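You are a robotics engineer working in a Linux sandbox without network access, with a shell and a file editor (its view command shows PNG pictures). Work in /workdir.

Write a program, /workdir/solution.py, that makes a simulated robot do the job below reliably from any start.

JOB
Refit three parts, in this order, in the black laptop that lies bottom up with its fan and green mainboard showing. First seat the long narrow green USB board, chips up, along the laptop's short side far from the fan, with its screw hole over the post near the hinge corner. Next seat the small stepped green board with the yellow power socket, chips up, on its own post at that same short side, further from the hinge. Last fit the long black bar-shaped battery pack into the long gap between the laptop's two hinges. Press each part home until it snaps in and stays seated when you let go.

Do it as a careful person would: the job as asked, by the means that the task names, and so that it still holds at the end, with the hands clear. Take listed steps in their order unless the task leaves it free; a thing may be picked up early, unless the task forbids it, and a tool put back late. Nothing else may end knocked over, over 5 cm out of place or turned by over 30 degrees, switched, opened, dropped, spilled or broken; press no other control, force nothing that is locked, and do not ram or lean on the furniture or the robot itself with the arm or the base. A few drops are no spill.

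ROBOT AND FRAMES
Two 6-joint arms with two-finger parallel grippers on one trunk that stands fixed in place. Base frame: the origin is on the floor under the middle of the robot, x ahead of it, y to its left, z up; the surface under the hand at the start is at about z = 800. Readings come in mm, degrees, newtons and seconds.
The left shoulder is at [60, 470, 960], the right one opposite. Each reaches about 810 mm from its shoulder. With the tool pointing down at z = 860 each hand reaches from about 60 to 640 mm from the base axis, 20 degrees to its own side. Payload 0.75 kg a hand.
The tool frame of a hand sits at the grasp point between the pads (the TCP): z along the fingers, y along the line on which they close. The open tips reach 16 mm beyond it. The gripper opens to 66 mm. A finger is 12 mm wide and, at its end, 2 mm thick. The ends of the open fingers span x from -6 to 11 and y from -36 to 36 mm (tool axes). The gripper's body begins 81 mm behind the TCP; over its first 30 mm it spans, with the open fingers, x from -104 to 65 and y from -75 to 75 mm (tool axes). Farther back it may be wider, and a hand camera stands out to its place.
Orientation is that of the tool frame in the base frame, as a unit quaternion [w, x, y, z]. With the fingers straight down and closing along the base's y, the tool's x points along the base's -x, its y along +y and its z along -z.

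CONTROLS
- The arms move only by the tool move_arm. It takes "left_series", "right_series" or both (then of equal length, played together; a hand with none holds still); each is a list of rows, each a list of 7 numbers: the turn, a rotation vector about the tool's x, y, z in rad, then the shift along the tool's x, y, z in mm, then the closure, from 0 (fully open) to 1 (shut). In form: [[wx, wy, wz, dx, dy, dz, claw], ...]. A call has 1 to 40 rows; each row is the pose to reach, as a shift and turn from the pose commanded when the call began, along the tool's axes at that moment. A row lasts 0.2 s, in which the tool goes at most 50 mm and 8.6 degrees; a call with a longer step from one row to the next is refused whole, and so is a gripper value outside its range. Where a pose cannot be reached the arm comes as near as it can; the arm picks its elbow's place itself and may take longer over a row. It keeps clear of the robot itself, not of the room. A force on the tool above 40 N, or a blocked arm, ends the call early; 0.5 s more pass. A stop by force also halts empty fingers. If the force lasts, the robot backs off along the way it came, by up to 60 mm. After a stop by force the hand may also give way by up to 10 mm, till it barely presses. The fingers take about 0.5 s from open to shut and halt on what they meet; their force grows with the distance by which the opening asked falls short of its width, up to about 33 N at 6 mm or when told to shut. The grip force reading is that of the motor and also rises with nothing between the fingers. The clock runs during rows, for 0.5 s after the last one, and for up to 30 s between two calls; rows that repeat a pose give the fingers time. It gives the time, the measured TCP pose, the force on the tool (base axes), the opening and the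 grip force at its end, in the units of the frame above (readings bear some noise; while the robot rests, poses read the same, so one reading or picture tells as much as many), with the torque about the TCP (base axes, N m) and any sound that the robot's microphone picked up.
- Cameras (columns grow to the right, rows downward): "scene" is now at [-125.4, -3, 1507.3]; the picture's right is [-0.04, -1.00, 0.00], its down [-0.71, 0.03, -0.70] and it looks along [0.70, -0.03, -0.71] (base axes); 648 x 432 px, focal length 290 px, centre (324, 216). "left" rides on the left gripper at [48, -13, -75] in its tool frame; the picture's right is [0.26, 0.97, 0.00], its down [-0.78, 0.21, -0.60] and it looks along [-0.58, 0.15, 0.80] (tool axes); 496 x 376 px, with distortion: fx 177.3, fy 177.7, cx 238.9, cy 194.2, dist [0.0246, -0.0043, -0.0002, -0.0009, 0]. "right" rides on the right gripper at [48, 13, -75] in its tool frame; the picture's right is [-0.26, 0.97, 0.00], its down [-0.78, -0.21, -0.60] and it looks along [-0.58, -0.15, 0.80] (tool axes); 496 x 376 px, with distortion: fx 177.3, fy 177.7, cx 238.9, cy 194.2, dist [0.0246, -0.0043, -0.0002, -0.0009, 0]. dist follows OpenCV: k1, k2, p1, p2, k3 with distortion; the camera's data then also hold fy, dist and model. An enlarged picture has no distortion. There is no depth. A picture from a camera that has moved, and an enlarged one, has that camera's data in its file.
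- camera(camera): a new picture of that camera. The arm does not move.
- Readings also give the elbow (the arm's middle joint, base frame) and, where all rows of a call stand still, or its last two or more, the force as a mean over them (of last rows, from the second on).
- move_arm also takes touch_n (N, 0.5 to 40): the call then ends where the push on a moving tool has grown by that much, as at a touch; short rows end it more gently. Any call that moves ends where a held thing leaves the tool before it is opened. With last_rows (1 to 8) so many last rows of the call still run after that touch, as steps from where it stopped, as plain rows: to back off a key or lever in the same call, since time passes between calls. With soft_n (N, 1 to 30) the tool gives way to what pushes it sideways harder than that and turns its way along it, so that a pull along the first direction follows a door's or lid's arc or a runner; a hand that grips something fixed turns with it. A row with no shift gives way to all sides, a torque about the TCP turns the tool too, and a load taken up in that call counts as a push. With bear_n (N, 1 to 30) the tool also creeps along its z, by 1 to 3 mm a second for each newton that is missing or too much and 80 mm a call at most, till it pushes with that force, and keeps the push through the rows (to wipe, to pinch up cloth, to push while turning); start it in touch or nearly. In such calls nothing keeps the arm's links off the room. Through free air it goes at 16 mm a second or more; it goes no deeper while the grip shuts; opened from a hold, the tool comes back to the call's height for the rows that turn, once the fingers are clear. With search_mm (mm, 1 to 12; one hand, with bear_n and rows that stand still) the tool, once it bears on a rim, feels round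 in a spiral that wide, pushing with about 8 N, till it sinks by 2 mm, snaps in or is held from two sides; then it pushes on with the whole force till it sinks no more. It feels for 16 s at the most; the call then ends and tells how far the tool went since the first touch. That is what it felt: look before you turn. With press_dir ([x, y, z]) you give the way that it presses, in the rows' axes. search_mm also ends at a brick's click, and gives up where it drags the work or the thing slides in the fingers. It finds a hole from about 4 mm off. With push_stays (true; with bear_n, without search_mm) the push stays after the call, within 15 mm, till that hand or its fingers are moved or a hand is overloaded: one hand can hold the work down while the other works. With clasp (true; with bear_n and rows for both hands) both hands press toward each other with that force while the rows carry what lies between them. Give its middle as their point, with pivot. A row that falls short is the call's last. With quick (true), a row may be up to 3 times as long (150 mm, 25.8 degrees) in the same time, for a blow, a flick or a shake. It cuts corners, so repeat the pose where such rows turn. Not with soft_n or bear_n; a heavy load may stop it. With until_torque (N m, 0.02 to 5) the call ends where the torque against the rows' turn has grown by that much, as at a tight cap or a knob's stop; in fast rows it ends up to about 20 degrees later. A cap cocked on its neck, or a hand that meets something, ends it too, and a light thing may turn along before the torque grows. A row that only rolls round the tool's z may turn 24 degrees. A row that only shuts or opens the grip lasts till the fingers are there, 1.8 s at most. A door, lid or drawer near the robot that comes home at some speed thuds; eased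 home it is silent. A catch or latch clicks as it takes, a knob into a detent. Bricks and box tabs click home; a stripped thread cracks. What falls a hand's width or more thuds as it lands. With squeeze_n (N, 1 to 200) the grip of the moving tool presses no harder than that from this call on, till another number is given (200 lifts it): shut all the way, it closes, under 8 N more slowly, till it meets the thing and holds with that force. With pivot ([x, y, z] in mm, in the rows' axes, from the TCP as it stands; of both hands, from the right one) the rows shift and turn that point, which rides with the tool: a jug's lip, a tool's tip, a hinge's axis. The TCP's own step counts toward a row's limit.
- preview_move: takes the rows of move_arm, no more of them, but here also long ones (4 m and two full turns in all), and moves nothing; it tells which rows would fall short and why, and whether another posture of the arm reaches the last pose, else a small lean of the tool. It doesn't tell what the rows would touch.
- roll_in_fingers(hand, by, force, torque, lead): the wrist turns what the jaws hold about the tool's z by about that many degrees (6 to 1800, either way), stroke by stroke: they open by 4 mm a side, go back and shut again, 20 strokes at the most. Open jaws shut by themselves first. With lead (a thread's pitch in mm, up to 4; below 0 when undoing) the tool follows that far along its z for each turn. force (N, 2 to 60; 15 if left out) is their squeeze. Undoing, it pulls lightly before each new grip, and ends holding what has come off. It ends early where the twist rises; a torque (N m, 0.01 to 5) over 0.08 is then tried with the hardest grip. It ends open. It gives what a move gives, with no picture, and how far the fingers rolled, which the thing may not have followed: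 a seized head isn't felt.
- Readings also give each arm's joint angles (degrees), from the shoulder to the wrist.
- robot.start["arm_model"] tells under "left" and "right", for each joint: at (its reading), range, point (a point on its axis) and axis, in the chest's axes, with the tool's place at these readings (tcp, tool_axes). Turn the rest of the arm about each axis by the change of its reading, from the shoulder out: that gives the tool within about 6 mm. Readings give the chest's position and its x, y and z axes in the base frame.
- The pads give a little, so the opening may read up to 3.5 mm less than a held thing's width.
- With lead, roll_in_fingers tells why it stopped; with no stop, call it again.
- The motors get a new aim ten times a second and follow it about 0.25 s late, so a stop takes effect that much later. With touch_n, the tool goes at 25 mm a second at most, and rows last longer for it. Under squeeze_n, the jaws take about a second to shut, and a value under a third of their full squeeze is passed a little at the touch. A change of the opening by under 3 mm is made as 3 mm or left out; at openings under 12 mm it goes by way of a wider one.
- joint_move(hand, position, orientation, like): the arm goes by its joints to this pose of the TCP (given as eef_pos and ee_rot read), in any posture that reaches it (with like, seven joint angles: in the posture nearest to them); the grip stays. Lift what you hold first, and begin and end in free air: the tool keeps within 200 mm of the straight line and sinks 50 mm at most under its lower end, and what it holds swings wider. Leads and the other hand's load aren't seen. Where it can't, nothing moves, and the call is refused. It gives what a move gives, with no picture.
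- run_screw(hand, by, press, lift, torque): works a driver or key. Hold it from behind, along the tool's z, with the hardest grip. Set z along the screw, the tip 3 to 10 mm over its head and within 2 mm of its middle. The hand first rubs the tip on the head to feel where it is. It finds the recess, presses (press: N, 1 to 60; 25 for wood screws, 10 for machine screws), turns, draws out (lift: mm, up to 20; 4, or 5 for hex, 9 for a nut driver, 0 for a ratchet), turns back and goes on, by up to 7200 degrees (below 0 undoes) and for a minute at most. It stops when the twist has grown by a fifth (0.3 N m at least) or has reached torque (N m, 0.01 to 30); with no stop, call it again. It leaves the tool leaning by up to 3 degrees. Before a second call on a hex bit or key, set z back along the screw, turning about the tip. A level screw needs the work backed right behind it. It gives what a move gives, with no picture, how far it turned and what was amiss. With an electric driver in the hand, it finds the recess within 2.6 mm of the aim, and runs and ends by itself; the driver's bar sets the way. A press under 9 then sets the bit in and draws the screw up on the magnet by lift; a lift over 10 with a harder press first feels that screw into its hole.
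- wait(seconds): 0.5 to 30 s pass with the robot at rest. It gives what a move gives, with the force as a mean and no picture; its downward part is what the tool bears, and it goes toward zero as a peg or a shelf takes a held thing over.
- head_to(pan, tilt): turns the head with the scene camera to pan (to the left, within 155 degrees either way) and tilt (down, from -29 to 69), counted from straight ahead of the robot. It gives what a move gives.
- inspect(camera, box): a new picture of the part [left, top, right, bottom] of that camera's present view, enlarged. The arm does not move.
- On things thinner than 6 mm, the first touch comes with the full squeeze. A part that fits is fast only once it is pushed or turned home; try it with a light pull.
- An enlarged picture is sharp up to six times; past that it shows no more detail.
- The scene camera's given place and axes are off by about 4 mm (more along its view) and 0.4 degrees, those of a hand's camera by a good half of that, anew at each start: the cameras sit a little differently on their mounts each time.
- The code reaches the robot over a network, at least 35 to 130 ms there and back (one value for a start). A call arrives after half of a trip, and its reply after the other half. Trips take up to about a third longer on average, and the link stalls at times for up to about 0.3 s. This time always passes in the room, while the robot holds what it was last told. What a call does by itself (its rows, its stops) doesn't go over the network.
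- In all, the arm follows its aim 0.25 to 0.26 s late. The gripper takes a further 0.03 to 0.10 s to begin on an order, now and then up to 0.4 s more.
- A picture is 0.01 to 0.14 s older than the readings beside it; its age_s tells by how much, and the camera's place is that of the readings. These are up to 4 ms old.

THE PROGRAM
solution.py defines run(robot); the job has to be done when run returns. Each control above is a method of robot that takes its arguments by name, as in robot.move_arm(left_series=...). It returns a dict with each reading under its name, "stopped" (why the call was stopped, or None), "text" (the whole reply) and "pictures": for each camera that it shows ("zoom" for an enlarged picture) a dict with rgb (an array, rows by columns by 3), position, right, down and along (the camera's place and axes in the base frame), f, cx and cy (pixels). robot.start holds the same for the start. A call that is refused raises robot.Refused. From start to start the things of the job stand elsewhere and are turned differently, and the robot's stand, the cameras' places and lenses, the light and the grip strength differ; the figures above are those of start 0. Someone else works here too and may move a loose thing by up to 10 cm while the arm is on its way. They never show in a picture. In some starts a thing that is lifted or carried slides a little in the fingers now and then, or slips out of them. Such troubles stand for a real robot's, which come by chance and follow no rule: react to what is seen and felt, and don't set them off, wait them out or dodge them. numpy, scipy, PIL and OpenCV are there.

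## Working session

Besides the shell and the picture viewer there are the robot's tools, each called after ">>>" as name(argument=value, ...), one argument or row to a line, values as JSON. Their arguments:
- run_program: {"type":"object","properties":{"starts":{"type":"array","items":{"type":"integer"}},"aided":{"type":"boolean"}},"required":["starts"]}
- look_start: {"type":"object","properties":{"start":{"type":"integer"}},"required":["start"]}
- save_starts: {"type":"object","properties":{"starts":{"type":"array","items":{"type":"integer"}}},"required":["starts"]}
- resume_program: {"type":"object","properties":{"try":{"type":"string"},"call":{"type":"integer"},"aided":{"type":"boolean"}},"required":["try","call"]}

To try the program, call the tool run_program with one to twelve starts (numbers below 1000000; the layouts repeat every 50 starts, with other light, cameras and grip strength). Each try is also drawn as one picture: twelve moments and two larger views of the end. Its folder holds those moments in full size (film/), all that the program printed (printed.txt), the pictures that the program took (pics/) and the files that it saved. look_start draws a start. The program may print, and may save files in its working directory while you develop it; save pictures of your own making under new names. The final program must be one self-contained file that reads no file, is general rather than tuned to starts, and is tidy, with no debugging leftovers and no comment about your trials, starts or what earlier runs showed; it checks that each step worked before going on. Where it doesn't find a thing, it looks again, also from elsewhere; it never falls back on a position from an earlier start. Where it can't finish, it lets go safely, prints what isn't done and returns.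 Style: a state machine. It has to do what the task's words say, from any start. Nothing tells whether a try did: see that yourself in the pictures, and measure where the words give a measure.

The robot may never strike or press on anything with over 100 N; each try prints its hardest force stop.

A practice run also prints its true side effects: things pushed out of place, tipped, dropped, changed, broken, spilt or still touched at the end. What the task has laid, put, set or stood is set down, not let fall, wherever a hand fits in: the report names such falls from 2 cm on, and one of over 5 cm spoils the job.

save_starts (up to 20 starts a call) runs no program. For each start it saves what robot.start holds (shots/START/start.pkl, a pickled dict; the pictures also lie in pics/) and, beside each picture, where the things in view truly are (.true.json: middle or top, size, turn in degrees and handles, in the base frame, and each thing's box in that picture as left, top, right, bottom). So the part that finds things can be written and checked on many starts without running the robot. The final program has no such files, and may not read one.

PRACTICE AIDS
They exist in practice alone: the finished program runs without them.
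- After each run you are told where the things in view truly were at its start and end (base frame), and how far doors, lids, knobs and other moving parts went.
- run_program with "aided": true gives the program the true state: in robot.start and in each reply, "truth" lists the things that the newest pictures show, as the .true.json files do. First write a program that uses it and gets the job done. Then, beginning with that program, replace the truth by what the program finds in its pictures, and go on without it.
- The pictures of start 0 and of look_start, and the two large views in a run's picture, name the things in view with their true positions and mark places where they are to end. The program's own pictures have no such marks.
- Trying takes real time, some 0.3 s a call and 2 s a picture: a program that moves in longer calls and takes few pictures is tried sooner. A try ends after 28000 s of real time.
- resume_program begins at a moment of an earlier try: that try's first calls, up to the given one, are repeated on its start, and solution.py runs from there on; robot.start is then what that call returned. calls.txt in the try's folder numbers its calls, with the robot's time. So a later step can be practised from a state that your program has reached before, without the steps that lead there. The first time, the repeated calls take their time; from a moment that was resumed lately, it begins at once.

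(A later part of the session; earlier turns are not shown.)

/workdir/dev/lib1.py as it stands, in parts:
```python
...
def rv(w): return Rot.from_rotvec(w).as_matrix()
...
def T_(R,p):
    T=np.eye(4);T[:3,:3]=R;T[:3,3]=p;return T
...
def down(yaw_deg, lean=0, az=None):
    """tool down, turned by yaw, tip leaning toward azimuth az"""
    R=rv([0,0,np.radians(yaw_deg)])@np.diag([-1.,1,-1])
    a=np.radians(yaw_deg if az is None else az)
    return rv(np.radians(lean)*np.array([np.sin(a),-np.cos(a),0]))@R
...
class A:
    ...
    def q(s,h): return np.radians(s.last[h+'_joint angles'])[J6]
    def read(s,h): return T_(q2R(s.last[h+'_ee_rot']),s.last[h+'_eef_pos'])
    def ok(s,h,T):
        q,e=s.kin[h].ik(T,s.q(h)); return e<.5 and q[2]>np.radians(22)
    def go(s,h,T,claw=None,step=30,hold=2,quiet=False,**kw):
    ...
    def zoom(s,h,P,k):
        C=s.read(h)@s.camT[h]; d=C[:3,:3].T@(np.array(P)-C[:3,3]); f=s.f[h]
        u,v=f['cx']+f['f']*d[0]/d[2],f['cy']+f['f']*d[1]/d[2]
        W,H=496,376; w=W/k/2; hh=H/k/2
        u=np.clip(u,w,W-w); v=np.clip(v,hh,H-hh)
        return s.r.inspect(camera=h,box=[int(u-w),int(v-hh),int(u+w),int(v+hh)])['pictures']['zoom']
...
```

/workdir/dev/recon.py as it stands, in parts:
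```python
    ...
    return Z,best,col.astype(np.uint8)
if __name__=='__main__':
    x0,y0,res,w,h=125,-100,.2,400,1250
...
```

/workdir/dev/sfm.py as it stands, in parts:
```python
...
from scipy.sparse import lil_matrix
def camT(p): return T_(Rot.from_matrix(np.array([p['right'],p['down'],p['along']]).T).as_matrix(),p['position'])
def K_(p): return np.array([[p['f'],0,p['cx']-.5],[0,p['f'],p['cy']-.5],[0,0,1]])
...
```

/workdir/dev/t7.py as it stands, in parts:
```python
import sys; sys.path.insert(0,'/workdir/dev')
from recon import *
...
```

View /workdir/pics/m.png

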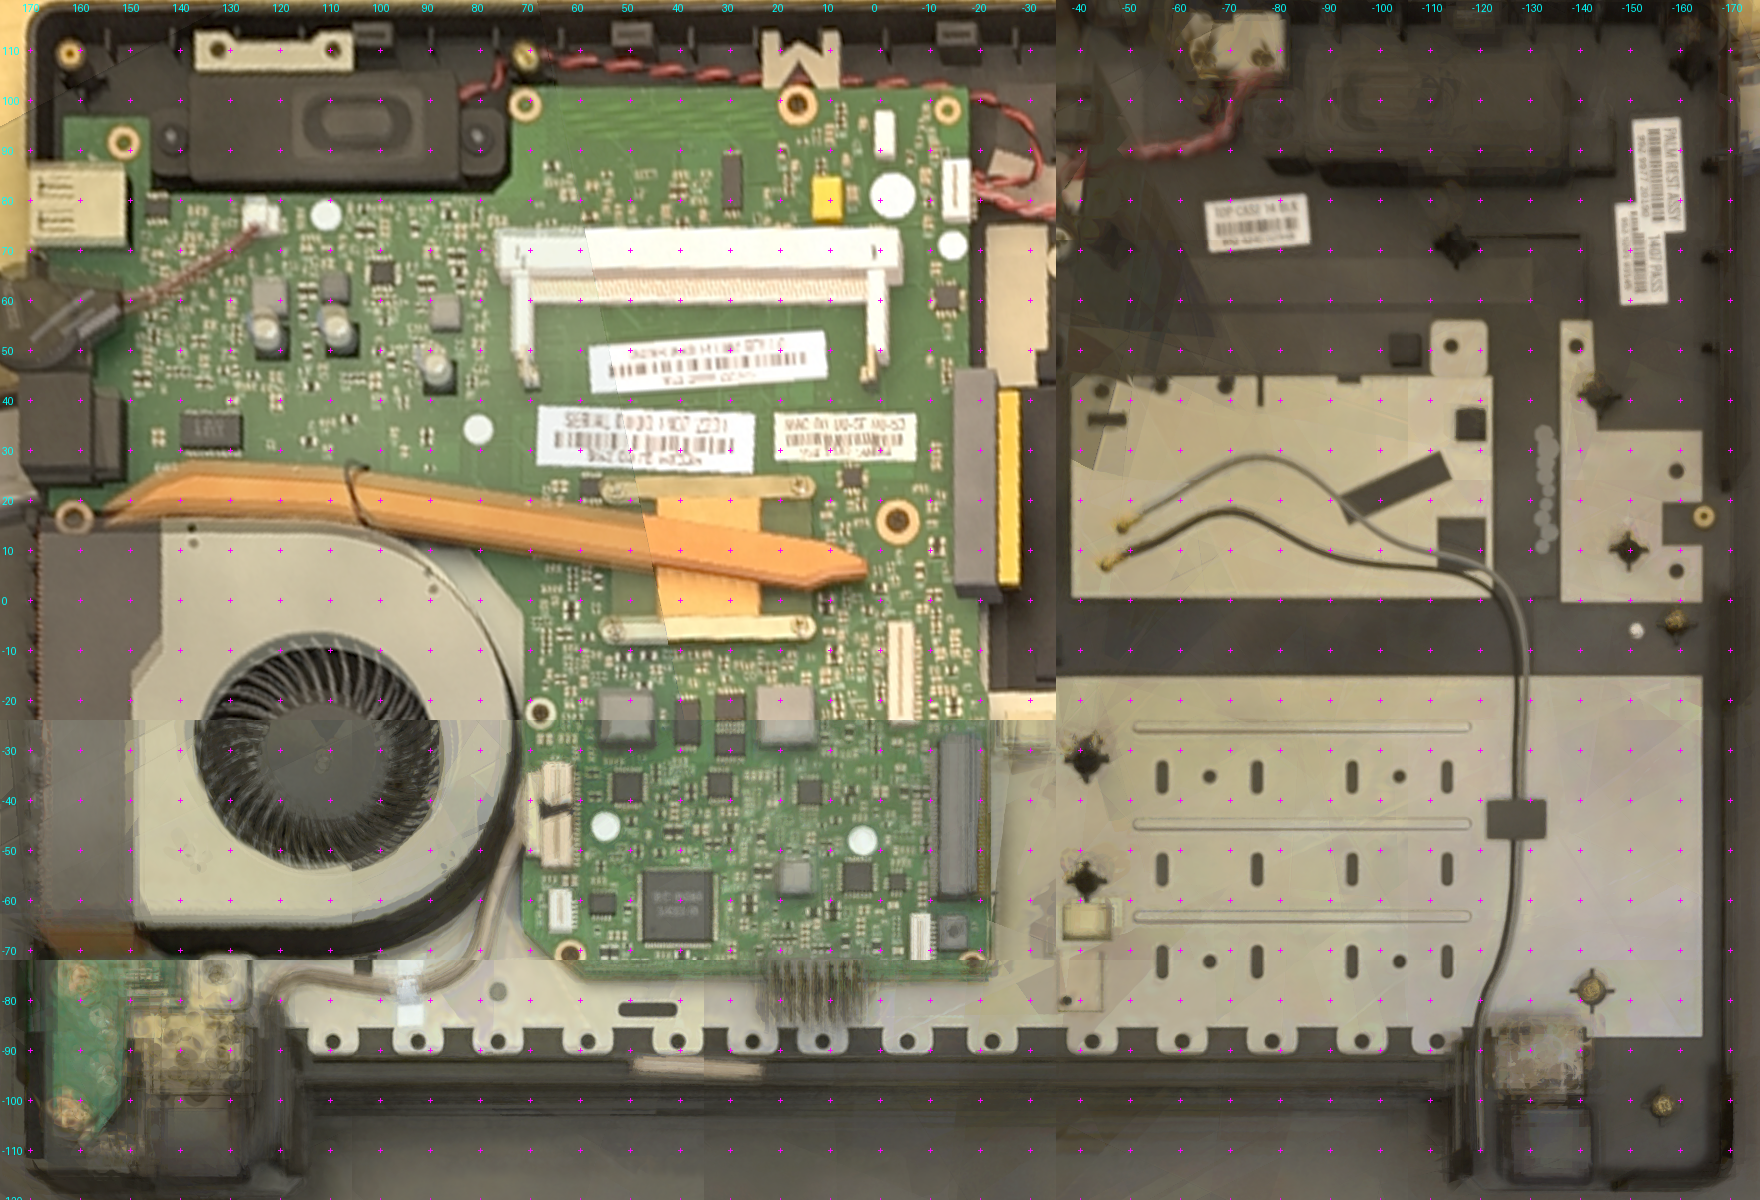

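```bash
cd /workdir; cat > dev/vis.py <<'E'
import cv2
import numpy as np
from scipy.spatial.transform import Rotation

def rot(vector):
    return Rotation.from_rotvec(vector).as_matrix()

def rotvec(matrix):
    return Rotation.from_matrix(matrix[:3, :3]).as_rotvec()

def pose(position=(0, 0, 0), turn=np.eye(3)):
    result = np.eye(4)
    result[:3, :3], result[:3, 3] = turn, position
    return result

def flat(x, y, z, yaw=0.0):
    return pose((x, y, z), rot((0, 0, np.radians(yaw))))

def apply(frame, points):
    return np.asarray(points, float) @ frame[:3, :3].T + frame[:3, 3]

inv = np.linalg.inv
TONES = {"light": (0, 1), "dark": (0, -1), "either": (0, 0), "green": (1, 1), "warm": (2, 1)}

def trace(kind, numbers, spacing, count=None):
    """Points and outward normals along the border of a flat shape."""
    if kind == "disc":
        x, y, radius = numbers
        n = count[0] if count else max(8, int(2 * np.pi * radius / spacing))
        angle = np.arange(n) * 2 * np.pi / n
        normals = np.c_[np.cos(angle), np.sin(angle)]
        return normals * radius + (x, y), normals, [n]
    if kind == "box":
        x0, x1, y0, y1 = numbers
        numbers = (x0, y0, x1, y0, x1, y1, x0, y1)
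    corners = np.reshape(numbers, (-1, 2)).astype(float)
    if kind != "path":
        corners = np.vstack([corners, corners[0]])
    points, normals, ns = [], [], []
    for k, (a, b) in enumerate(zip(corners, corners[1:])):
        length = np.linalg.norm(b - a)
        n = count[k] if count else max(1, round(length / spacing))
        points.append(a + np.outer((np.arange(n) + 1) / (n + 1), b - a))
        normals.append(np.tile(np.array([b[1] - a[1], a[0] - b[0]]) / length, (n, 1)))
        ns.append(n)
    return np.vstack(points), np.vstack(normals), ns

class Model:
    def __init__(self, shapes, spacing):
        rows = []; self.owner = []; self.counts = []
        for k, (kind, tone, z, *numbers) in enumerate(shapes):
            points, normals, ns = trace(kind, numbers, spacing)
            rows += [(*p, z, *n, 0, *TONES[tone]) for p, n in zip(points, normals)]
            self.owner += [k] * len(points); self.counts.append(ns)
        rows = np.array(rows); self.owner = np.array(self.owner)
        self.points, self.normals = rows[:, :3], rows[:, 3:6]
        self.channel, self.sign = rows[:, 6].astype(int), rows[:, 7]
        self.centre = self.points.mean(axis=0)

class Picture:
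    def __init__(self, data):
        self.camera = pose(data["position"], Rotation.from_matrix(np.array([data["right"], data["down"], data["along"]]).T).as_matrix())
        self.f, self.centre = data["f"], np.array([data["cx"], data["cy"]]) - 0.5
        self.rgb = data["rgb"]
        red, green, blue = cv2.split(cv2.GaussianBlur(self.rgb.astype(np.float32), (0, 0), 0.6))
        grey = 0.3 * red + 0.55 * green + 0.15 * blue + 15
        self.planes = cv2.merge([grey, 2.5 * (green - red) / grey, (red - blue) / grey])
        self.mask = np.ones(grey.shape, np.uint8)
        self.mask[:3] = self.mask[-3:] = self.mask[:, :3] = self.mask[:, -3:] = 0

    def pixels(self, points):
        """Of points in the camera's frame."""
        return points[..., :2] / np.maximum(points[..., 2:], 1.0) * self.f + self.centre

    def hide(self, points):
        hull = cv2.convexHull(np.clip(self.pixels(points), -2e4, 2e4).astype(np.int32))
        cv2.fillConvexPoly(self.mask, hull, 0)

    def shows(self, pixels):
        u, v = np.round(pixels).astype(int).T
        rows, columns = self.mask.shape
        return self.mask[np.clip(v, 0, rows - 1), np.clip(u, 0, columns - 1)] > 0

def edges(picture, model, place, reach):
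    """Look across each visible model edge for the picture's edge. place: model in camera frame."""
    points = apply(place, model.points)
    pixels = picture.pixels(points)
    seen = np.flatnonzero(picture.shows(pixels) & (points[:, 2] > 20))
    if len(seen) < 10:
        return None
    points, pixels = points[seen], pixels[seen]
    along = picture.pixels(points + 0.1 * np.cross((0, 0, 1), model.normals[seen]) @ place[:3, :3].T) - pixels
    along /= np.linalg.norm(along, axis=1)[:, None]
    across = np.c_[-along[:, 1], along[:, 0]]
    steps = np.arange(-np.ceil(reach) - 2, np.ceil(reach) + 2.01, 0.5)
    profile = 0
    for shift in (-0.8, 0, 0.8):
        grid = ((pixels + shift * along)[:, None] + steps[:, None] * across[:, None]).astype(np.float32)
        profile = profile + cv2.remap(picture.planes, grid, None, cv2.INTER_LINEAR, borderMode=cv2.BORDER_REPLICATE) / 3
    index = np.arange(len(seen))
    channel, sign = model.channel[seen], model.sign[seen, None]
    profile = profile[index, :, channel]
    slope = (profile[:, :-4] + profile[:, 1:-3] - profile[:, 3:-1] - profile[:, 4:]) / 2
    slope /= np.where(channel == 0, profile.mean(axis=1), 1.0)[:, None]
    slope = np.where(sign == 0, np.abs(slope), slope * sign)
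    steps = steps[3:-3]
    left, middle, right = slope[:, :-2], slope[:, 1:-1], slope[:, 2:]
    merit = np.where((middle >= left) & (middle > right) & (middle > 0), np.sqrt(np.abs(middle)), 0) * np.exp(-(steps / reach) ** 2)
    best = merit.argmax(axis=1)
    a, b, c = left[index, best], middle[index, best], right[index, best]
    offset = steps[best] + 0.25 * np.clip((c - a) / np.maximum(2 * b - a - c, 1e-6), -1, 1)
    strength = np.where(merit[index, best] > 0, b, 0)
    return seen, pixels + offset[:, None] * across, across, strength

class Fit:
    def __init__(self, place, share, count, information):
        self.place, self.share, self.count, self.information = place, share, count, information

def refine(picture, model, place, prior, spread, reaches=(6, 4, 3, 2, 2), faint=0.1):
    """Six-degree pose from edges; held loosely to prior (spread: mm and degrees in the model's axes)."""
    stiffness = 1 / np.r_[spread[:3], np.radians(spread[3:])] ** 2
    pivot = pose(model.centre)
    for reach in reaches:
        found = edges(picture, model, place, reach)
        if found is None:
            return Fit(place, 0, 0, np.diag(stiffness))
        seen, targets, across, strength = found
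        trust = strength ** 2 / (strength ** 2 + faint ** 2)
        for scale in (reach / 2, reach / 3, reach / 4):
            points = apply(place, model.points[seen])
            miss = ((targets - picture.pixels(points)) * across).sum(axis=1)
            pull = np.c_[across, -(across * points[:, :2]).sum(axis=1) / points[:, 2]] * picture.f / points[:, 2:]
            pull = pull @ place[:3, :3]
            jacobian = np.c_[pull, np.cross(model.points[seen] - model.centre, pull)]
            weight = trust / (1 + (miss / scale) ** 2) ** 2 / (2 * scale) ** 2
            back = inv(place @ pivot) @ prior @ pivot
            information = jacobian.T * weight @ jacobian + np.diag(stiffness)
            step = np.linalg.solve(information, jacobian.T @ (weight * miss) + stiffness * np.r_[back[:3, 3], rotvec(back)])
            place = place @ pivot @ pose(step[:3], rot(step[3:])) @ inv(pivot)
    good = trust * (np.abs(miss) < 1.0)
    return Fit(place, good.mean(), good.sum(), information)

def search(picture, model, place, span, yaws, grain, keep=3, floor=0.06):
    """Best shifts within span (mm) and turns among yaws (degrees) in the model's plane."""
    plane = place @ pose(model.centre)
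    half = int((span + np.abs(model.points - model.centre).max() * 1.42) / grain) + 4
    grid = np.array([[grain, 0, -half * grain], [0, grain, -half * grain], [0, 0, 0], [0, 0, 1]])
    lens = np.array([[picture.f, 0, picture.centre[0]], [0, picture.f, picture.centre[1]], [0, 0, 1]])
    warp = lens @ (plane @ grid)[:3]
    size, flags = (2 * half + 1,) * 2, cv2.INTER_LINEAR | cv2.WARP_INVERSE_MAP
    blur = max(0.3, 0.45 * grain * picture.f / max(plane[2, 3], 60))
    top = cv2.warpPerspective(cv2.GaussianBlur(picture.planes, (0, 0), blur), warp, size, flags=flags, borderMode=cv2.BORDER_REPLICATE)
    valid = cv2.warpPerspective(picture.mask, warp, size, flags=cv2.WARP_INVERSE_MAP)
    column, row = np.meshgrid(*[np.arange(size[0])] * 2)
    valid = cv2.erode(valid * (warp[2, 0] * column + warp[2, 1] * row + warp[2, 2] > 20), np.ones((3, 3), np.uint8))
    top[..., 0] = np.log(top[..., 0])
    dx, dy = cv2.Sobel(top, cv2.CV_32F, 1, 0) / 8, cv2.Sobel(top, cv2.CV_32F, 0, 1) / 8
    scale = valid[..., None] / np.sqrt(dx * dx + dy * dy + floor ** 2)
    dx, dy = dx * scale, dy * scale
    reach = int(span / grain)
    eye = inv(plane)[:3, 3]
    cache, results = {}, []
    for yaw in yaws:
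        turn = flat(0, 0, 0, yaw)
        points, normals = apply(turn, model.points - model.centre), apply(turn, model.normals)
        points = eye + (points - eye) * eye[2] / (eye[2] - points[:, 2:])
        cells = np.clip(np.round(points[:, :2] / grain).astype(int) + half - reach, 0, 2 * (half - reach))
        sectors = np.round(np.arctan2(normals[:, 1], normals[:, 0]) * 8 / np.pi).astype(int) % 16
        total = np.zeros((2 * reach + 1,) * 2, np.float32)
        for (u, v), sector, channel, sign in zip(cells, sectors, model.channel, model.sign):
            key = (sector, channel, sign)
            if key not in cache:
                match = -(dx[..., channel] * np.cos(sector * np.pi / 8) + dy[..., channel] * np.sin(sector * np.pi / 8))
                match = np.maximum(match * sign if sign else np.abs(match), 0) ** 3
                match = cv2.dilate(match.astype(np.float32), np.ones((3, 3), np.uint8)) * 0.5 + 0.5 * match
                cache[key] = (match - cv2.blur(match, (15, 15)) * 0.7).astype(np.float32)
            total += cache[key][v:v + 2 * reach + 1, u:u + 2 * reach + 1]
        for _ in range(keep):
            _, score, _, (u, v) = cv2.minMaxLoc(total)
            results.append((score / len(cells), (u - reach) * grain, (v - reach) * grain, yaw))
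            cv2.circle(total, (u, v), 4, -1e3, -1)
    best = []
    for score, x, y, yaw in sorted(results, reverse=True):
        if all(np.hypot(x - b[1], y - b[2]) > 4 * grain or abs((yaw - b[3] + 180) % 360 - 180) > 20 for b in best):
            best.append((score, x, y, yaw))
            if len(best) == keep: break
    return [(score, plane @ flat(x, y, 0, yaw) @ pose(-model.centre)) for score, x, y, yaw in best]

def draw(picture, model, place, im=None, k=2, colour=None):
    if im is None: im = cv2.resize((255*(picture.rgb/255)**.7*(.5+.5*picture.mask[...,None])).astype(np.uint8), None, fx=k, fy=k, interpolation=cv2.INTER_CUBIC)
    f = edges(picture, model, place, 2)
    if f is None: return im
    seen, targets, across, strength = f
    px = picture.pixels(apply(place, model.points[seen])); miss = np.linalg.norm(targets - px, axis=1)
    for p, m, s in zip(px, miss, strength):
        u,v=np.round((p+.5)*k-.5).astype(int)
        im[max(v-(k>1),0):v+1,max(u-(k>1),0):u+1]=colour or ((0,255,255) if m<1 and s>.05 else (255,0,0))
    return im
E
cat > dev/shapes0.py <<'E'
SC=[110.8,92.4,76.4,58.4,40.4,25.4,11.4,-5.6,-22.6,-42.6,-60.6,-78.6,-96.6,-111.5]
LAPTOP=[
("path","light",10,-87.2,-146,-87.2,-164.4,-15.1,-164.4,-15.1,-131),
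("path","light",10,-15.1,-125,-15.1,-30),
("path","light",10,0.6,-38.4,0.6,-118),
("path","light",10,18,-122.4,44.8,-122.4),
("path","light",10,44.8,-109,44.8,-38.4,0.6,-38.4),
("path","light",10,46,-142.6,55.8,-142.4,55.8,-136.2,-0.3,-136.2,-0.3,-164.3,11,-164.3,11,-156.6,19.5,-156.6,19.5,-164.3,34,-164.3,34.2,-146),
("path","light",10,46,-121.5,56,-121.5,56,-110,46,-110),
("disc","dark",10,25.8,-159.3,1.5),("disc","dark",10,5.8,-159.3,1.5),("disc","dark",10,51,-139.3,1.5),("disc","dark",10,51,-114.2,1.5),
("box","dark",10.3,32,38.4,-121.2,-115.3),
("path","dark",10.3,17,-97.7,24.2,-114.3,29.8,-112,22,-94.3),
("loop","light",9.4,96.4,-150.3,79.3,-150.9,79.2,-147,59.2,-148,59.4,-157.5,73.6,-157.2,73.8,-161,96.6,-160),
("loop","light",9.4,79.8,-65,69.8,-65.6,71.2,-86,81.2,-85.3),
("box","dark",10.6,-47.7,-39.8,-133.2,-121.4),
("box","dark",10,-83.2,-80.3,40.4,52.3),
("box","light",17.1,-99.9,-84.2,-142.3,-123.3),
("disc","light",11.1,-6,-151.3,1.3),
("disc","light",12.4,-77.9,-142.4,2.1),("disc","light",12.4,-101,-156.5,2.1),("disc","light",12.4,-4.3,-159.2,2.1),
("disc","light",14.4,10.1,-149.7,2.1),("disc","light",10.2,17,-164.8,2.1),("disc","light",14.4,40.9,-143.6,2.1),("disc","light",16,70.8,-115.3,2.1),
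("disc","light",14,-45.2,54.8,2.9),("disc","light",14,-48,3.6,2.9),("disc","light",14,81,-2.4,4.6),("disc","light",14,34.2,80.2,2.9),
("disc","light",14,-70.6,61.8,3),("disc","light",14,-22.4,67.8,3),("disc","light",14,16,-3.5,4.3),("disc","light",14,-72,-18.5,2.6),
("box","light",15,-66.3,-57.5,61.6,65.9),("box","light",15,-71.6,-62.5,-9.8,-6.2),("box","light",15,-24.5,-4,-6.8,-1.8),
("path","green",13.6,-66.5,70.5,-74.3,60,-74.3,25),("path","green",13.6,-74.3,0,-74.3,-22,-63,-22),
("disc","dark",19.5,-33.5,111.5,23),
("path","light",17,66,-4,74.3,-4,74.3,76,66,76),
("loop","light",14,38.8,68.3,27.3,68.3,25.8,25.3,37.6,25),("box","light",14,28,37.3,-7.3,21),
("loop","light",14,51,57.8,41.6,57.3,44.6,10.4,54,11),
]
LAPTOP+=[("box","dark",10,x-3.25,x+3.25,y-1.1,y+1.1) for x in(-35.2,-53.7,-72.2) for y in(-56.5,-75.5,-94.5,-113.4)]
LAPTOP+=[("disc","dark",10,x,y,1.25) for x in(-35.2,-72.2) for y in(-66,-104)]
LAPTOP+=[("disc","dark",10,-88.2,y,1.5) for y in SC]
LAPTOP+=[("path","light",10,-90.7,y+3,-90.7,y-3) for y in SC]
LAPTOP+=[("path","light",10,-85.3,a-5,-85.3,b+5) for a,b in zip(SC,SC[1:])]
USB=[
("disc","light",1.1,0,-.1,3.5),("disc","dark",1.1,0,-.1,1.15),("disc","light",1.1,73.4,-16.9,4.5),("disc","dark",1.1,73.4,-16.9,1.15),
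("box","light",1.1,68.6,76.2,-12.2,-5.9),
("path","light",1.1,57,-21.1,66,-21.1,69,-14.2,66.3,-11.8,66.1,-5.8,55.7,-5.8),
("loop","light",1.1,-1,4.8,-4.2,6.4,-4.2,3.2),
("box","light",2.6,7.7,21.5,-.3,5.9),("box","light",2.6,23.3,31.1,-.3,5.9),
("path","light",1.1,10,-23.6,32.3,-23.6,32.3,-17),("path","light",1.1,31.5,-17,31.5,-22.8,10,-22.8),
("box","light",6.1,-16,-1.8,-26.7,-12),
("path","green",1.1,57,-22,78,-22,78,-5,37,-5,37,8,-5.7,8,-5.7,-4,-31.7,-4,-31.7,-10.5,-27.8,-10.5,-27.8,-22.3,-18,-22.3),
("path","green",1.1,0,-24,44,-24),
("box","light",1.5,-25.6,-22.7,-15.3,-13),("box","light",1.5,-22.7,-21.2,-18.8,-16.3),("box","light",1.3,-18.5,-16.3,-8.6,-6.7),
]
JACK=[
("disc","light",5.6,-.4,0,2.9),("disc","dark",5.6,-.4,0,1.),
("disc","light",5.6,-31.8,-8.5,2.05),("disc","light",5.6,-36.3,-8.4,2.15),("disc","light",5.6,-13.4,-2.5,1.6),
("box","light",6.3,-34.1,-28.5,-16.3,-11.5),("box","dark",6.3,-33.2,-29.3,-15.4,-12.4),
("box","light",6.1,-2.9,1.3,-6.4,-2.9),
("box","light",6.6,-19,-10,-.4,2.7),
("box","warm",6.2,-38.1,-20.9,-24.2,-19.4),
("path","green",5.6,-20.5,-18.7,-18.5,-11.3,-13.5,-6.8,3.3,-6.8,3.3,3.7,-21.5,3.7,-22.6,-3.5,-39.2,-3.5,-39.2,-18.7),
]
E
cat > dev/fitmodel.py <<'E'
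import sys; sys.path.insert(0,'/workdir/dev')
from vis import *
def fitmodel(shapes,spacing,obs,iters=(4,3,2.5,2,2),camsig=(.3,.15),verbose=True,faint=.1,lock=()):
    """obs: list of [Picture, place]; joint fit of shape numbers and places"""
    shapes=[list(s) for s in shapes]; orig=[np.array(s[2:],float) for s in shapes]; P0=[o[1].copy() for o in obs]
    off=np.cumsum([0]+[len(o) for o in orig]); n=off[-1]; N=n+6*len(obs)
    for reach in iters:
        m=Model(shapes,spacing); D=np.zeros((len(m.points),3,max(len(o) for o in orig)))
        for k,s in enumerate(shapes):
            idx=m.owner==k; D[idx,2,0]=1
            for a in range(len(s)-3):
                v=np.array(s[3:],float);v[a]+=1e-3
                D[idx,:2,a+1]=(trace(s[0],v,spacing,m.counts[k])[0]-m.points[idx,:2])/1e-3
        H=np.zeros((N,N));g=np.zeros(N);stat=np.zeros((len(shapes),3))
        for i,(pic,M) in enumerate(obs):
            sl=slice(n+6*i,n+6*i+6); cs=camsig[i] if isinstance(camsig,list) else camsig
            st=1/np.r_[[cs[0]]*3,[np.radians(cs[1])]*3]**2*3
            piv=pose(m.centre);b=inv(M@piv)@P0[i]@piv;H[sl,sl]+=np.diag(st);g[sl]+=st*np.r_[b[:3,3],rotvec(b)]
            f=edges(pic,m,M,reach)
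            if f is None: continue
            seen,t,ac,s=f;p=apply(M,m.points[seen]);miss=((t-pic.pixels(p))*ac).sum(1)
            pull=(np.c_[ac,-(ac*p[:,:2]).sum(1)/p[:,2]]*pic.f/p[:,2:])@M[:3,:3]
            tr=s**2/(s**2+faint**2);w=tr/(1+(miss/(reach/2.5))**2)**2
            J=np.zeros((len(seen),n+6));J[:,n:]=np.c_[pull,np.cross(m.points[seen]-m.centre,pull)]
            dj=np.einsum('ni,nia->na',pull,D[seen])
            for r,k in enumerate(m.owner[seen]): J[r,off[k]:off[k+1]]=dj[r,:len(orig[k])]
            ix=np.r_[np.arange(n),np.arange(sl.start,sl.stop)]
            H[np.ix_(ix,ix)]+=J.T*w@J;g[ix]+=J.T@(w*miss)
            np.add.at(stat,m.owner[seen],np.c_[np.ones(len(seen)),tr*(abs(miss)<1),w*miss**2])
        cur=np.concatenate([s[2:] for s in shapes]);k0=np.full(n,4.);k0[off[:-1]]=1.5
        for k in lock:k0[off[k]:off[k+1]]=1e5
        H[:n,:n]+=np.diag(k0);g[:n]+=k0*(np.concatenate(orig)-cur)
        d=np.linalg.solve(H,g)
        for k,s in enumerate(shapes): s[2:]=list(cur[off[k]:off[k+1]]+d[off[k]:off[k+1]])
        for i,o in enumerate(obs):
            x=d[n+6*i:n+6*i+6];o[1]=o[1]@piv@pose(x[:3],rot(x[3:]))@inv(piv)
    if verbose:
        for s,t,o in zip(shapes,stat,orig): print(s[:2],[round(float(x),2) for x in s[2:]],'n',int(t[0]),'ok %.2f rms %.2f'%(t[1]/max(t[0],1),np.sqrt(t[2]/max(t[1],1))))
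    return [tuple(s[:2])+tuple(round(float(x),2) for x in s[2:]) for s in shapes]
if __name__=='__main__':
    import recon,shapes0,pickle
    pics=[Picture(e['pic']) for e in recon.log];out={}
    for nm,F,sp,cs in [('LAPTOP',recon.TLAP,1.2,(.2,.1)),('USB',recon.TUSB,1.,(.3,.2)),('JACK',recon.TJACK,.7,(.6,.4))]:
        obs=[[p,inv(C)@F] for p,C in zip(pics,recon.CS)]
        m=Model(getattr(shapes0,nm),sp);obs=[o for o in obs if o[0].shows(o[0].pixels(apply(o[1],m.points))).mean()>(.1 if nm=='LAPTOP' else .5)]
        print(nm,len(obs));out[nm]=fitmodel(getattr(shapes0,nm),sp,obs,camsig=cs)
        print(np.round([refine(p,Model(out[nm],sp),M,M,[5,5,5,5,5,5]).share for p,M in obs],2))
    pickle.dump(out,open('dev/shapes1.pkl','wb'))
E
time python3 dev/fitmodel.py | sed "s/[]['\"]//g"
```

```text
LAPTOP 53
path, light 9.86, -87.23, -146.0, -87.23, -164.4, -15.09, -164.37, -15.13, -131.0 n 2718 ok 0.88 rms 0.10
path, light 9.92, -15.15, -125.0, -15.22, -30.0 n 2302 ok 0.77 rms 0.12
path, light 9.96, 0.6, -38.4, 0.66, -118.0 n 1860 ok 0.75 rms 0.10
path, light 9.86, 18.0, -122.35, 44.8, -122.37 n 594 ok 0.82 rms 0.15
path, light 10.03, 44.78, -109.0, 44.78, -38.19, 0.6, -38.23 n 2043 ok 0.63 rms 0.15
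path, light 10.01, 46.01, -142.77, 55.85, -142.33, 55.86, -136.11, -0.32, -136.16, -0.3, -164.35, 10.89, -164.32, 10.86, -156.34, 19.67, -156.33, 19.7, -164.34, 33.87, -164.33, 33.86, -146.0 n 3778 ok 0.86 rms 0.13
path, light 10.07, 46.0, -121.37, 55.85, -121.3, 55.84, -110.17, 46.0, -110.07 n 566 ok 0.82 rms 0.13
disc, dark 10.14, 25.78, -159.23, 1.5 n 212 ok 0.85 rms 0.20
disc, dark 10.17, 5.79, -159.24, 1.49 n 220 ok 0.88 rms 0.19
disc, dark 10.11, 50.75, -139.22, 1.47 n 198 ok 0.85 rms 0.18
disc, dark 10.17, 50.74, -114.24, 1.44 n 186 ok 0.77 rms 0.18
box, dark 10.4, 31.64, 38.19, -121.31, -115.12 n 513 ok 0.75 rms 0.29
path, dark 10.02, 16.82, -97.78, 24.24, -114.47, 30.01, -111.91, 22.12, -94.25 n 924 ok 0.88 rms 0.11
loop, light 9.48, 96.39, -150.28, 79.81, -151.14, 79.61, -146.88, 59.36, -147.96, 59.85, -157.51, 73.9, -156.8, 74.12, -161.07, 96.88, -159.87 n 1718 ok 0.86 rms 0.20
loop, light 9.65, 79.8, -64.65, 69.83, -65.49, 71.64, -85.75, 81.54, -84.92 n 958 ok 0.74 rms 0.19
box, dark 11.01, -48.17, -40.18, -133.27, -121.33 n 973 ok 0.86 rms 0.16
box, dark 9.91, -83.21, -80.39, 40.64, 52.35 n 517 ok 0.90 rms 0.14
box, light 16.94, -99.61, -84.49, -141.84, -123.38 n 1224 ok 0.63 rms 0.28
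disc, light 11.13, -6.23, -151.26, 1.27 n 220 ok 0.86 rms 0.15
disc, light 12.31, -78.16, -142.33, 1.94 n 248 ok 0.83 rms 0.13
disc, light 12.37, -101.13, -156.35, 1.98 n 187 ok 0.88 rms 0.15
disc, light 12.25, -4.73, -159.24, 1.99 n 264 ok 0.83 rms 0.18
disc, light 14.12, 9.78, -149.74, 1.91 n 261 ok 0.72 rms 0.23
disc, light 10.06, 16.78, -164.73, 1.98 n 272 ok 0.84 rms 0.14
disc, light 14.23, 40.77, -143.85, 1.97 n 247 ok 0.81 rms 0.20
disc, light 16.72, 70.75, -115.21, 2.03 n 200 ok 0.81 rms 0.21
disc, light 13.47, -44.86, 55.03, 2.85 n 280 ok 0.76 rms 0.11
disc, light 13.42, -47.8, 3.57, 2.83 n 308 ok 0.82 rms 0.14
disc, light 13.52, 81.4, -2.37, 4.46 n 232 ok 0.58 rms 0.18
disc, light 13.54, 34.45, 80.53, 2.86 n 160 ok 0.77 rms 0.15
disc, light 13.55, -70.81, 61.99, 3.13 n 347 ok 0.73 rms 0.18
disc, light 13.66, -22.41, 68.03, 3.06 n 272 ok 0.58 rms 0.21
disc, light 13.53, 16.13, -3.38, 4.28 n 341 ok 0.77 rms 0.20
disc, light 13.45, -72.73, -18.41, 2.85 n 291 ok 0.67 rms 0.22
box, light 15.16, -66.47, -58.31, 61.68, 66.22 n 467 ok 0.71 rms 0.22
box, light 15.13, -71.62, -62.97, -10.05, -5.93 n 420 ok 0.61 rms 0.20
box, light 15.19, -25.39, -5.2, -6.9, -1.99 n 811 ok 0.83 rms 0.21
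path, green 13.06, -66.81, 70.7, -73.16, 60.25, -73.31, 25.0 n 833 ok 0.13 rms 0.49
path, green 13.04, -73.96, 0.01, -73.58, -21.61, -63.02, -21.25 n 558 ok 0.15 rms 0.40
disc, dark 18.6, -33.48, 110.96, 23.54 n 1664 ok 0.83 rms 0.14
path, light 16.74, 66.01, -4.56, 72.96, -4.39, 73.96, 75.88, 66.0, 75.97 n 702 ok 0.33 rms 0.38
loop, light 13.66, 39.19, 68.48, 27.19, 68.87, 25.91, 25.63, 37.69, 25.16 n 1120 ok 0.70 rms 0.18
box, light 13.5, 28.34, 37.86, -7.0, 21.27 n 820 ok 0.79 rms 0.16
loop, light 13.63, 51.12, 58.43, 41.51, 57.82, 44.85, 10.63, 54.36, 11.29 n 990 ok 0.70 rms 0.16
box, dark 9.87, -38.55, -31.99, -57.54, -55.17 n 395 ok 0.72 rms 0.15
box, dark 9.87, -38.53, -31.98, -76.54, -74.16 n 412 ok 0.75 rms 0.14
box, dark 9.85, -38.51, -31.95, -95.51, -93.15 n 420 ok 0.88 rms 0.13
box, dark 9.85, -38.49, -31.94, -114.5, -112.12 n 416 ok 0.92 rms 0.13
box, dark 9.88, -57.04, -50.46, -57.59, -55.16 n 366 ok 0.80 rms 0.15
box, dark 9.87, -57.03, -50.43, -76.56, -74.16 n 422 ok 0.84 rms 0.13
box, dark 9.86, -57.01, -50.42, -95.54, -93.16 n 402 ok 0.85 rms 0.12
box, dark 9.85, -57.0, -50.41, -114.52, -112.15 n 406 ok 0.91 rms 0.13
box, dark 9.88, -75.52, -68.94, -57.6, -55.18 n 344 ok 0.78 rms 0.15
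box, dark 9.86, -75.52, -68.92, -76.57, -74.17 n 382 ok 0.81 rms 0.14
box, dark 9.84, -75.5, -68.9, -95.55, -93.16 n 388 ok 0.87 rms 0.13
box, dark 9.86, -75.49, -68.89, -114.53, -112.15 n 400 ok 0.89 rms 0.14
disc, dark 10.05, -35.25, -65.86, 1.25 n 233 ok 0.72 rms 0.15
disc, dark 10.02, -35.21, -103.81, 1.24 n 232 ok 0.92 rms 0.15
disc, dark 10.05, -72.22, -65.89, 1.26 n 194 ok 0.80 rms 0.16
disc, dark 10.04, -72.19, -103.85, 1.27 n 216 ok 0.89 rms 0.15
disc, dark 10.26, -88.33, 109.46, 1.46 n 152 ok 0.94 rms 0.18
disc, dark 10.28, -88.32, 92.44, 1.46 n 153 ok 0.94 rms 0.18
disc, dark 10.25, -88.31, 76.46, 1.46 n 165 ok 0.90 rms 0.19
disc, dark 10.23, -88.31, 58.49, 1.48 n 160 ok 0.90 rms 0.20
disc, dark 10.22, -88.28, 40.5, 1.47 n 176 ok 0.95 rms 0.19
disc, dark 10.2, -88.27, 25.53, 1.46 n 180 ok 0.94 rms 0.20
disc, dark 10.2, -88.27, 11.54, 1.43 n 170 ok 0.92 rms 0.20
disc, dark 10.19, -88.24, -5.45, 1.45 n 164 ok 0.80 rms 0.21
disc, dark 10.17, -88.23, -22.44, 1.46 n 173 ok 0.70 rms 0.21
disc, dark 10.16, -88.22, -42.42, 1.47 n 192 ok 0.75 rms 0.21
disc, dark 10.16, -88.21, -60.41, 1.46 n 184 ok 0.75 rms 0.20
disc, dark 10.15, -88.21, -78.38, 1.48 n 206 ok 0.77 rms 0.19
disc, dark 10.12, -88.19, -96.36, 1.48 n 205 ok 0.81 rms 0.17
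disc, dark 10.13, -88.17, -111.36, 1.5 n 184 ok 0.85 rms 0.18
path, light 10.36, -90.7, 113.8, -90.96, 107.81 n 95 ok 0.95 rms 0.22
path, light 10.36, -90.86, 95.4, -90.85, 89.4 n 95 ok 0.96 rms 0.21
path, light 10.35, -90.86, 79.4, -90.84, 73.4 n 99 ok 0.92 rms 0.23
path, light 10.36, -90.84, 61.4, -90.84, 55.4 n 100 ok 0.89 rms 0.23
path, light 10.61, -90.84, 43.4, -90.84, 37.4 n 110 ok 0.73 rms 0.26
path, light 10.43, -90.81, 28.4, -90.84, 22.4 n 112 ok 0.86 rms 0.22
path, light 10.25, -90.81, 14.4, -90.81, 8.4 n 107 ok 0.97 rms 0.23
path, light 10.33, -90.82, -2.6, -90.77, -8.6 n 100 ok 0.84 rms 0.21
path, light 10.39, -90.8, -19.6, -90.75, -25.6 n 109 ok 0.71 rms 0.21
path, light 10.37, -90.78, -39.6, -90.78, -45.6 n 120 ok 0.78 rms 0.21
path, light 10.38, -90.79, -57.6, -90.77, -63.6 n 115 ok 0.76 rms 0.22
path, light 10.31, -90.75, -75.6, -90.72, -81.6 n 128 ok 0.78 rms 0.22
path, light 10.27, -90.72, -93.6, -90.7, -99.6 n 125 ok 0.86 rms 0.21
path, light 10.24, -90.73, -108.5, -90.69, -114.5 n 115 ok 0.77 rms 0.23
path, light 9.89, -85.38, 105.8, -85.41, 97.4 n 133 ok 0.93 rms 0.12
path, light 9.89, -85.41, 87.4, -85.38, 81.4 n 100 ok 0.97 rms 0.11
path, light 9.87, -85.38, 71.4, -85.36, 63.4 n 144 ok 0.93 rms 0.11
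path, light 9.88, -85.35, 53.4, -85.35, 45.4 n 156 ok 0.89 rms 0.12
path, light 9.84, -85.35, 35.4, -85.31, 30.4 n 92 ok 0.92 rms 0.11
path, light 9.77, -85.36, 20.4, -85.34, 16.4 n 69 ok 0.80 rms 0.19
path, light 9.79, -85.34, 6.4, -85.33, -0.6 n 122 ok 0.88 rms 0.13
path, light 9.79, -85.3, -10.6, -85.32, -17.6 n 126 ok 0.79 rms 0.13
path, light 9.82, -85.32, -27.6, -85.29, -37.6 n 182 ok 0.74 rms 0.15
path, light 9.85, -85.3, -47.6, -85.3, -55.6 n 166 ok 0.77 rms 0.12
path, light 9.81, -85.28, -65.6, -85.28, -73.6 n 170 ok 0.78 rms 0.12
path, light 9.81, -85.26, -83.6, -85.27, -91.6 n 181 ok 0.82 rms 0.10
path, light 9.83, -85.26, -101.6, -85.26, -106.5 n 95 ok 0.88 rms 0.11
0.89 0.91 0.85 0.95 0.83 0.92 0.56 0.81 0.92 0.97 0.72 0.8  0.9  0.91
 0.62 0.89 0.88 0.89 0.9  0.87 0.91 0.75 0.93 0.97 0.83 0.96 0.96 0.87
 0.77 0.82 0.71 0.72 0.45 0.61 0.73 0.69 0.46 0.65 0.71 0.8  0.66 0.85
 0.77 0.82 0.52 0.77 0.67 0.8  0.4  0.83 0.76 0.47 0.84
USB 17
disc, light 0.84, 0.07, -0.08, 3.46 n 336 ok 0.88 rms 0.13
disc, dark 0.84, 0.07, -0.09, 1.09 n 128 ok 0.84 rms 0.18
disc, light 0.8, 73.59, -16.93, 4.24 n 418 ok 0.88 rms 0.17
disc, dark 0.74, 73.58, -16.9, 1.03 n 128 ok 0.88 rms 0.15
box, light 1.55, 68.57, 75.7, -11.95, -5.75 n 431 ok 0.87 rms 0.22
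path, light 0.94, 57.0, -21.03, 66.21, -20.99, 69.05, -13.87, 66.2, -11.81, 66.17, -5.78, 55.7, -5.85 n 629 ok 0.92 rms 0.13
loop, light 0.78, -0.71, 4.89, -4.09, 6.52, -4.11, 3.21 n 176 ok 0.87 rms 0.17
box, light 2.56, 7.44, 21.22, -0.08, 5.96 n 680 ok 0.90 rms 0.23
box, light 2.59, 23.05, 30.53, -0.03, 5.99 n 442 ok 0.93 rms 0.21
path, light 0.86, 10.0, -23.77, 32.48, -23.72, 32.46, -17.0 n 466 ok 0.92 rms 0.25
path, light 0.52, 31.67, -17.0, 31.68, -22.86, 10.0, -22.95 n 451 ok 0.83 rms 0.24
box, light 5.3, -15.95, -1.76, -26.73, -12.21 n 851 ok 0.88 rms 0.14
path, green 0.54, 57.0, -22.18, 78.34, -22.06, 78.44, -4.61, 37.35, -4.72, 37.2, 8.22, -5.53, 8.01, -5.54, -3.93, -31.95, -4.04, -32.0, -10.24, -28.02, -10.31, -27.99, -22.28, -18.0, -22.28 n 3199 ok 0.72 rms 0.24
path, green 0.6, -0.0, -24.17, 44.0, -24.2 n 701 ok 0.72 rms 0.26
box, light 1.63, -25.73, -22.54, -15.19, -12.97 n 137 ok 0.75 rms 0.21
box, light 1.61, -22.62, -21.27, -18.57, -16.35 n 84 ok 0.78 rms 0.19
box, light 1.35, -18.62, -16.36, -8.56, -6.71 n 120 ok 0.80 rms 0.23
0.9  0.91 0.89 0.84 0.86 0.84 0.79 0.87 0.88 0.88 0.79 0.87 0.75 0.87
 0.43 0.83 0.61
JACK 18
disc, light 5.08, -0.16, 0.02, 2.84 n 400 ok 0.78 rms 0.18
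disc, dark 5.16, -0.18, -0.01, 1.11 n 144 ok 0.82 rms 0.24
disc, light 5.16, -31.71, -8.48, 1.93 n 306 ok 0.82 rms 0.22
disc, light 5.13, -36.21, -8.5, 1.94 n 306 ok 0.89 rms 0.19
disc, light 5.23, -13.26, -2.48, 1.44 n 195 ok 0.76 rms 0.29
box, light 5.89, -34.21, -28.72, -16.11, -11.41 n 516 ok 0.71 rms 0.25
box, dark 6.24, -33.33, -29.56, -15.25, -12.23 n 306 ok 0.76 rms 0.28
box, light 5.99, -3.22, 0.94, -6.45, -2.85 n 352 ok 0.55 rms 0.20
box, light 6.55, -19.38, -10.75, -0.2, 2.76 n 528 ok 0.64 rms 0.28
box, warm 5.46, -38.56, -20.73, -24.44, -19.1 n 1066 ok 0.39 rms 0.39
path, green 4.67, -20.05, -18.81, -18.21, -11.35, -13.2, -6.9, 3.84, -6.9, 3.89, 3.78, -21.33, 3.37, -22.36, -3.04, -39.32, -3.15, -39.26, -18.7 n 2540 ok 0.66 rms 0.32
0.61 0.7  0.72 0.74 0.62 0.51 0.75 0.66 0.68 0.75 0.83 0.79 0.56 0.74
 0.77 0.01 0.61 0.47
real	0m5.309s
user	0m8.648s
sys	0m0.292s
```

```bash
cd /workdir; python3 - <<'E'
s=open('dev/vis.py').read()
s=s.replace("self.planes = cv2.merge([grey, 2.5 * (green - red) / grey, (red - blue) / grey])","self.planes = cv2.merge([grey, 2.5 * (green - red), red - blue])")
s=s.replace("""    profile = profile[index, :, channel]
""","""    level = profile[..., 0].mean(axis=1, keepdims=True)
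    profile = profile[index, :, channel] / level
""").replace("""    slope /= np.where(channel == 0, profile.mean(axis=1), 1.0)[:, None]
""","")
s=s.replace("""    top[..., 0] = np.log(top[..., 0])
    dx, dy = cv2.Sobel(top, cv2.CV_32F, 1, 0) / 8, cv2.Sobel(top, cv2.CV_32F, 0, 1) / 8
""","""    level = 8 * cv2.blur(top[..., 0], (5, 5))[..., None]
    dx, dy = cv2.Sobel(top, cv2.CV_32F, 1, 0) / level, cv2.Sobel(top, cv2.CV_32F, 0, 1) / level
""")
open('dev/vis.py','w').write(s)
E
python3 dev/fitmodel.py | sed "s/[]['\"]//g" | tail -14
cat dev/lib1.py > solution.py; cat >> solution.py <<'E'
def run(robot):
    a=A(robot); log=[]
    T={t['name']:t for t in robot.start['truth']}
    L=T['opened laptop']; TL=T_(rv([0,0,np.radians(L['yaw']+90)]),[L['centre'][0],L['centre'][1],800])
    b=np.array(T['laptop battery pack']['centre'])
    def rec(h,tag,pic,X=None):
        log.append(dict(h=h,tag=tag,pic=pic,read=a.read(h),cmd=a.cmd[h].copy(),q=a.q(h),F=a.last[h+'_wrist_force'],M=a.last[h+'_moment'],w=a.last[h+'_grip_width'],claw=a.claw[h]))
    a.go('left',T_(down(0,35),[640,420,960]))
    a.go('right',T_(down(0,35),[660,-330,930]))
    for h in ('left','right'):
        for c in (0,.3,.5,.7,1):
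            a.go(h,a.cmd[h],claw=c,hold=5)
            rec(h,'fin',robot.inspect(camera=h,box=[0,0,496,376])['pictures']['zoom'])
            rec(h,'finz',robot.inspect(camera=h,box=[148,100,348,252])['pictures']['zoom'])
        a.go(h,a.cmd[h],claw=0,hold=3)
    a.go('right',T_(down(0),[300,-380,1000]))
    for yaw,lean,dy,z,k in [(-90,0,0,920,1.6),(-90,0,40,870,1.6),(-90,0,-10,870,1.6),(-90,0,-70,870,1.6),(-90,25,-60,870,1.6),(-90,-20,60,870,1.6),(-45,0,0,880,1.6),(-135,0,0,880,1.6),(0,-20,-50,870,1.6),(0,-20,0,870,1.6),(0,-20,60,870,1.6),(0,15,60,880,1.6),(0,15,-60,880,1.6),(-90,0,0,850,1.6),(-90,0,0,828,1.6)]:
        X=T_(down(yaw,lean),[b[0]-8+(20 if yaw==0 else 0),b[1]+dy,z])
        if not a.ok('left',X): print('skip');continue
        a.go('left',X,step=15); rec('left','bat',a.zoom('left',(X@[22,-3,30,1])[:3],k))
    a.go('left',T_(down(-90),[b[0],b[1],950]));a.go('left',T_(down(0),[300,420,1000]))
    X=TL@T_(down(0,20),[-10,-140,75]); a.go('right',X)
    P=(TL@[-10,-125,10,1])[:3]
    for ax in range(3):
        for sgn,n in((1,6),(-1,10),(1,4)):
            for i in range(n):
                X=X.copy();X[ax,3]+=sgn*1.5; a.go('right',X,hold=1,quiet=True); rec('right','step',a.zoom('right',P,2))
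    for i in range(3):
        a.last=robot.wait(seconds=3); rec('right','wait',a.zoom('right',P,2))
    print(robot.preview_move(right_series=[[0,0,0,-300,0,0,0]])['text'])
    pickle.dump(log,open('log.pkl','wb'))
E
```

```text
JACK 18
disc, light 5.14, -0.18, 0.04, 2.85 n 400 ok 0.78 rms 0.19
disc, dark 5.21, -0.19, 0.02, 1.11 n 144 ok 0.82 rms 0.22
disc, light 5.11, -31.69, -8.48, 1.93 n 306 ok 0.83 rms 0.20
disc, light 5.08, -36.19, -8.5, 1.95 n 306 ok 0.89 rms 0.16
disc, light 5.22, -13.26, -2.46, 1.44 n 195 ok 0.77 rms 0.27
box, light 5.86, -34.2, -28.7, -16.12, -11.41 n 514 ok 0.72 rms 0.24
box, dark 6.2, -33.32, -29.53, -15.26, -12.23 n 306 ok 0.77 rms 0.28
box, light 6.06, -3.24, 0.93, -6.43, -2.83 n 352 ok 0.55 rms 0.21
box, light 6.58, -19.39, -10.76, -0.18, 2.78 n 528 ok 0.64 rms 0.29
box, warm 5.58, -38.23, -21.06, -24.07, -19.37 n 1032 ok 0.73 rms 0.27
path, green 4.93, -20.0, -18.83, -18.16, -11.43, -13.19, -6.95, 3.88, -6.97, 3.89, 3.8, -21.3, 3.7, -22.24, -3.32, -39.24, -3.37, -39.09, -18.7 n 2554 ok 0.75 rms 0.24
0.79 0.87 0.86 0.87 0.65 0.55 0.85 0.75 0.77 0.79 0.85 0.86 0.73 0.83
 0.78 0.02 0.74 0.46
```

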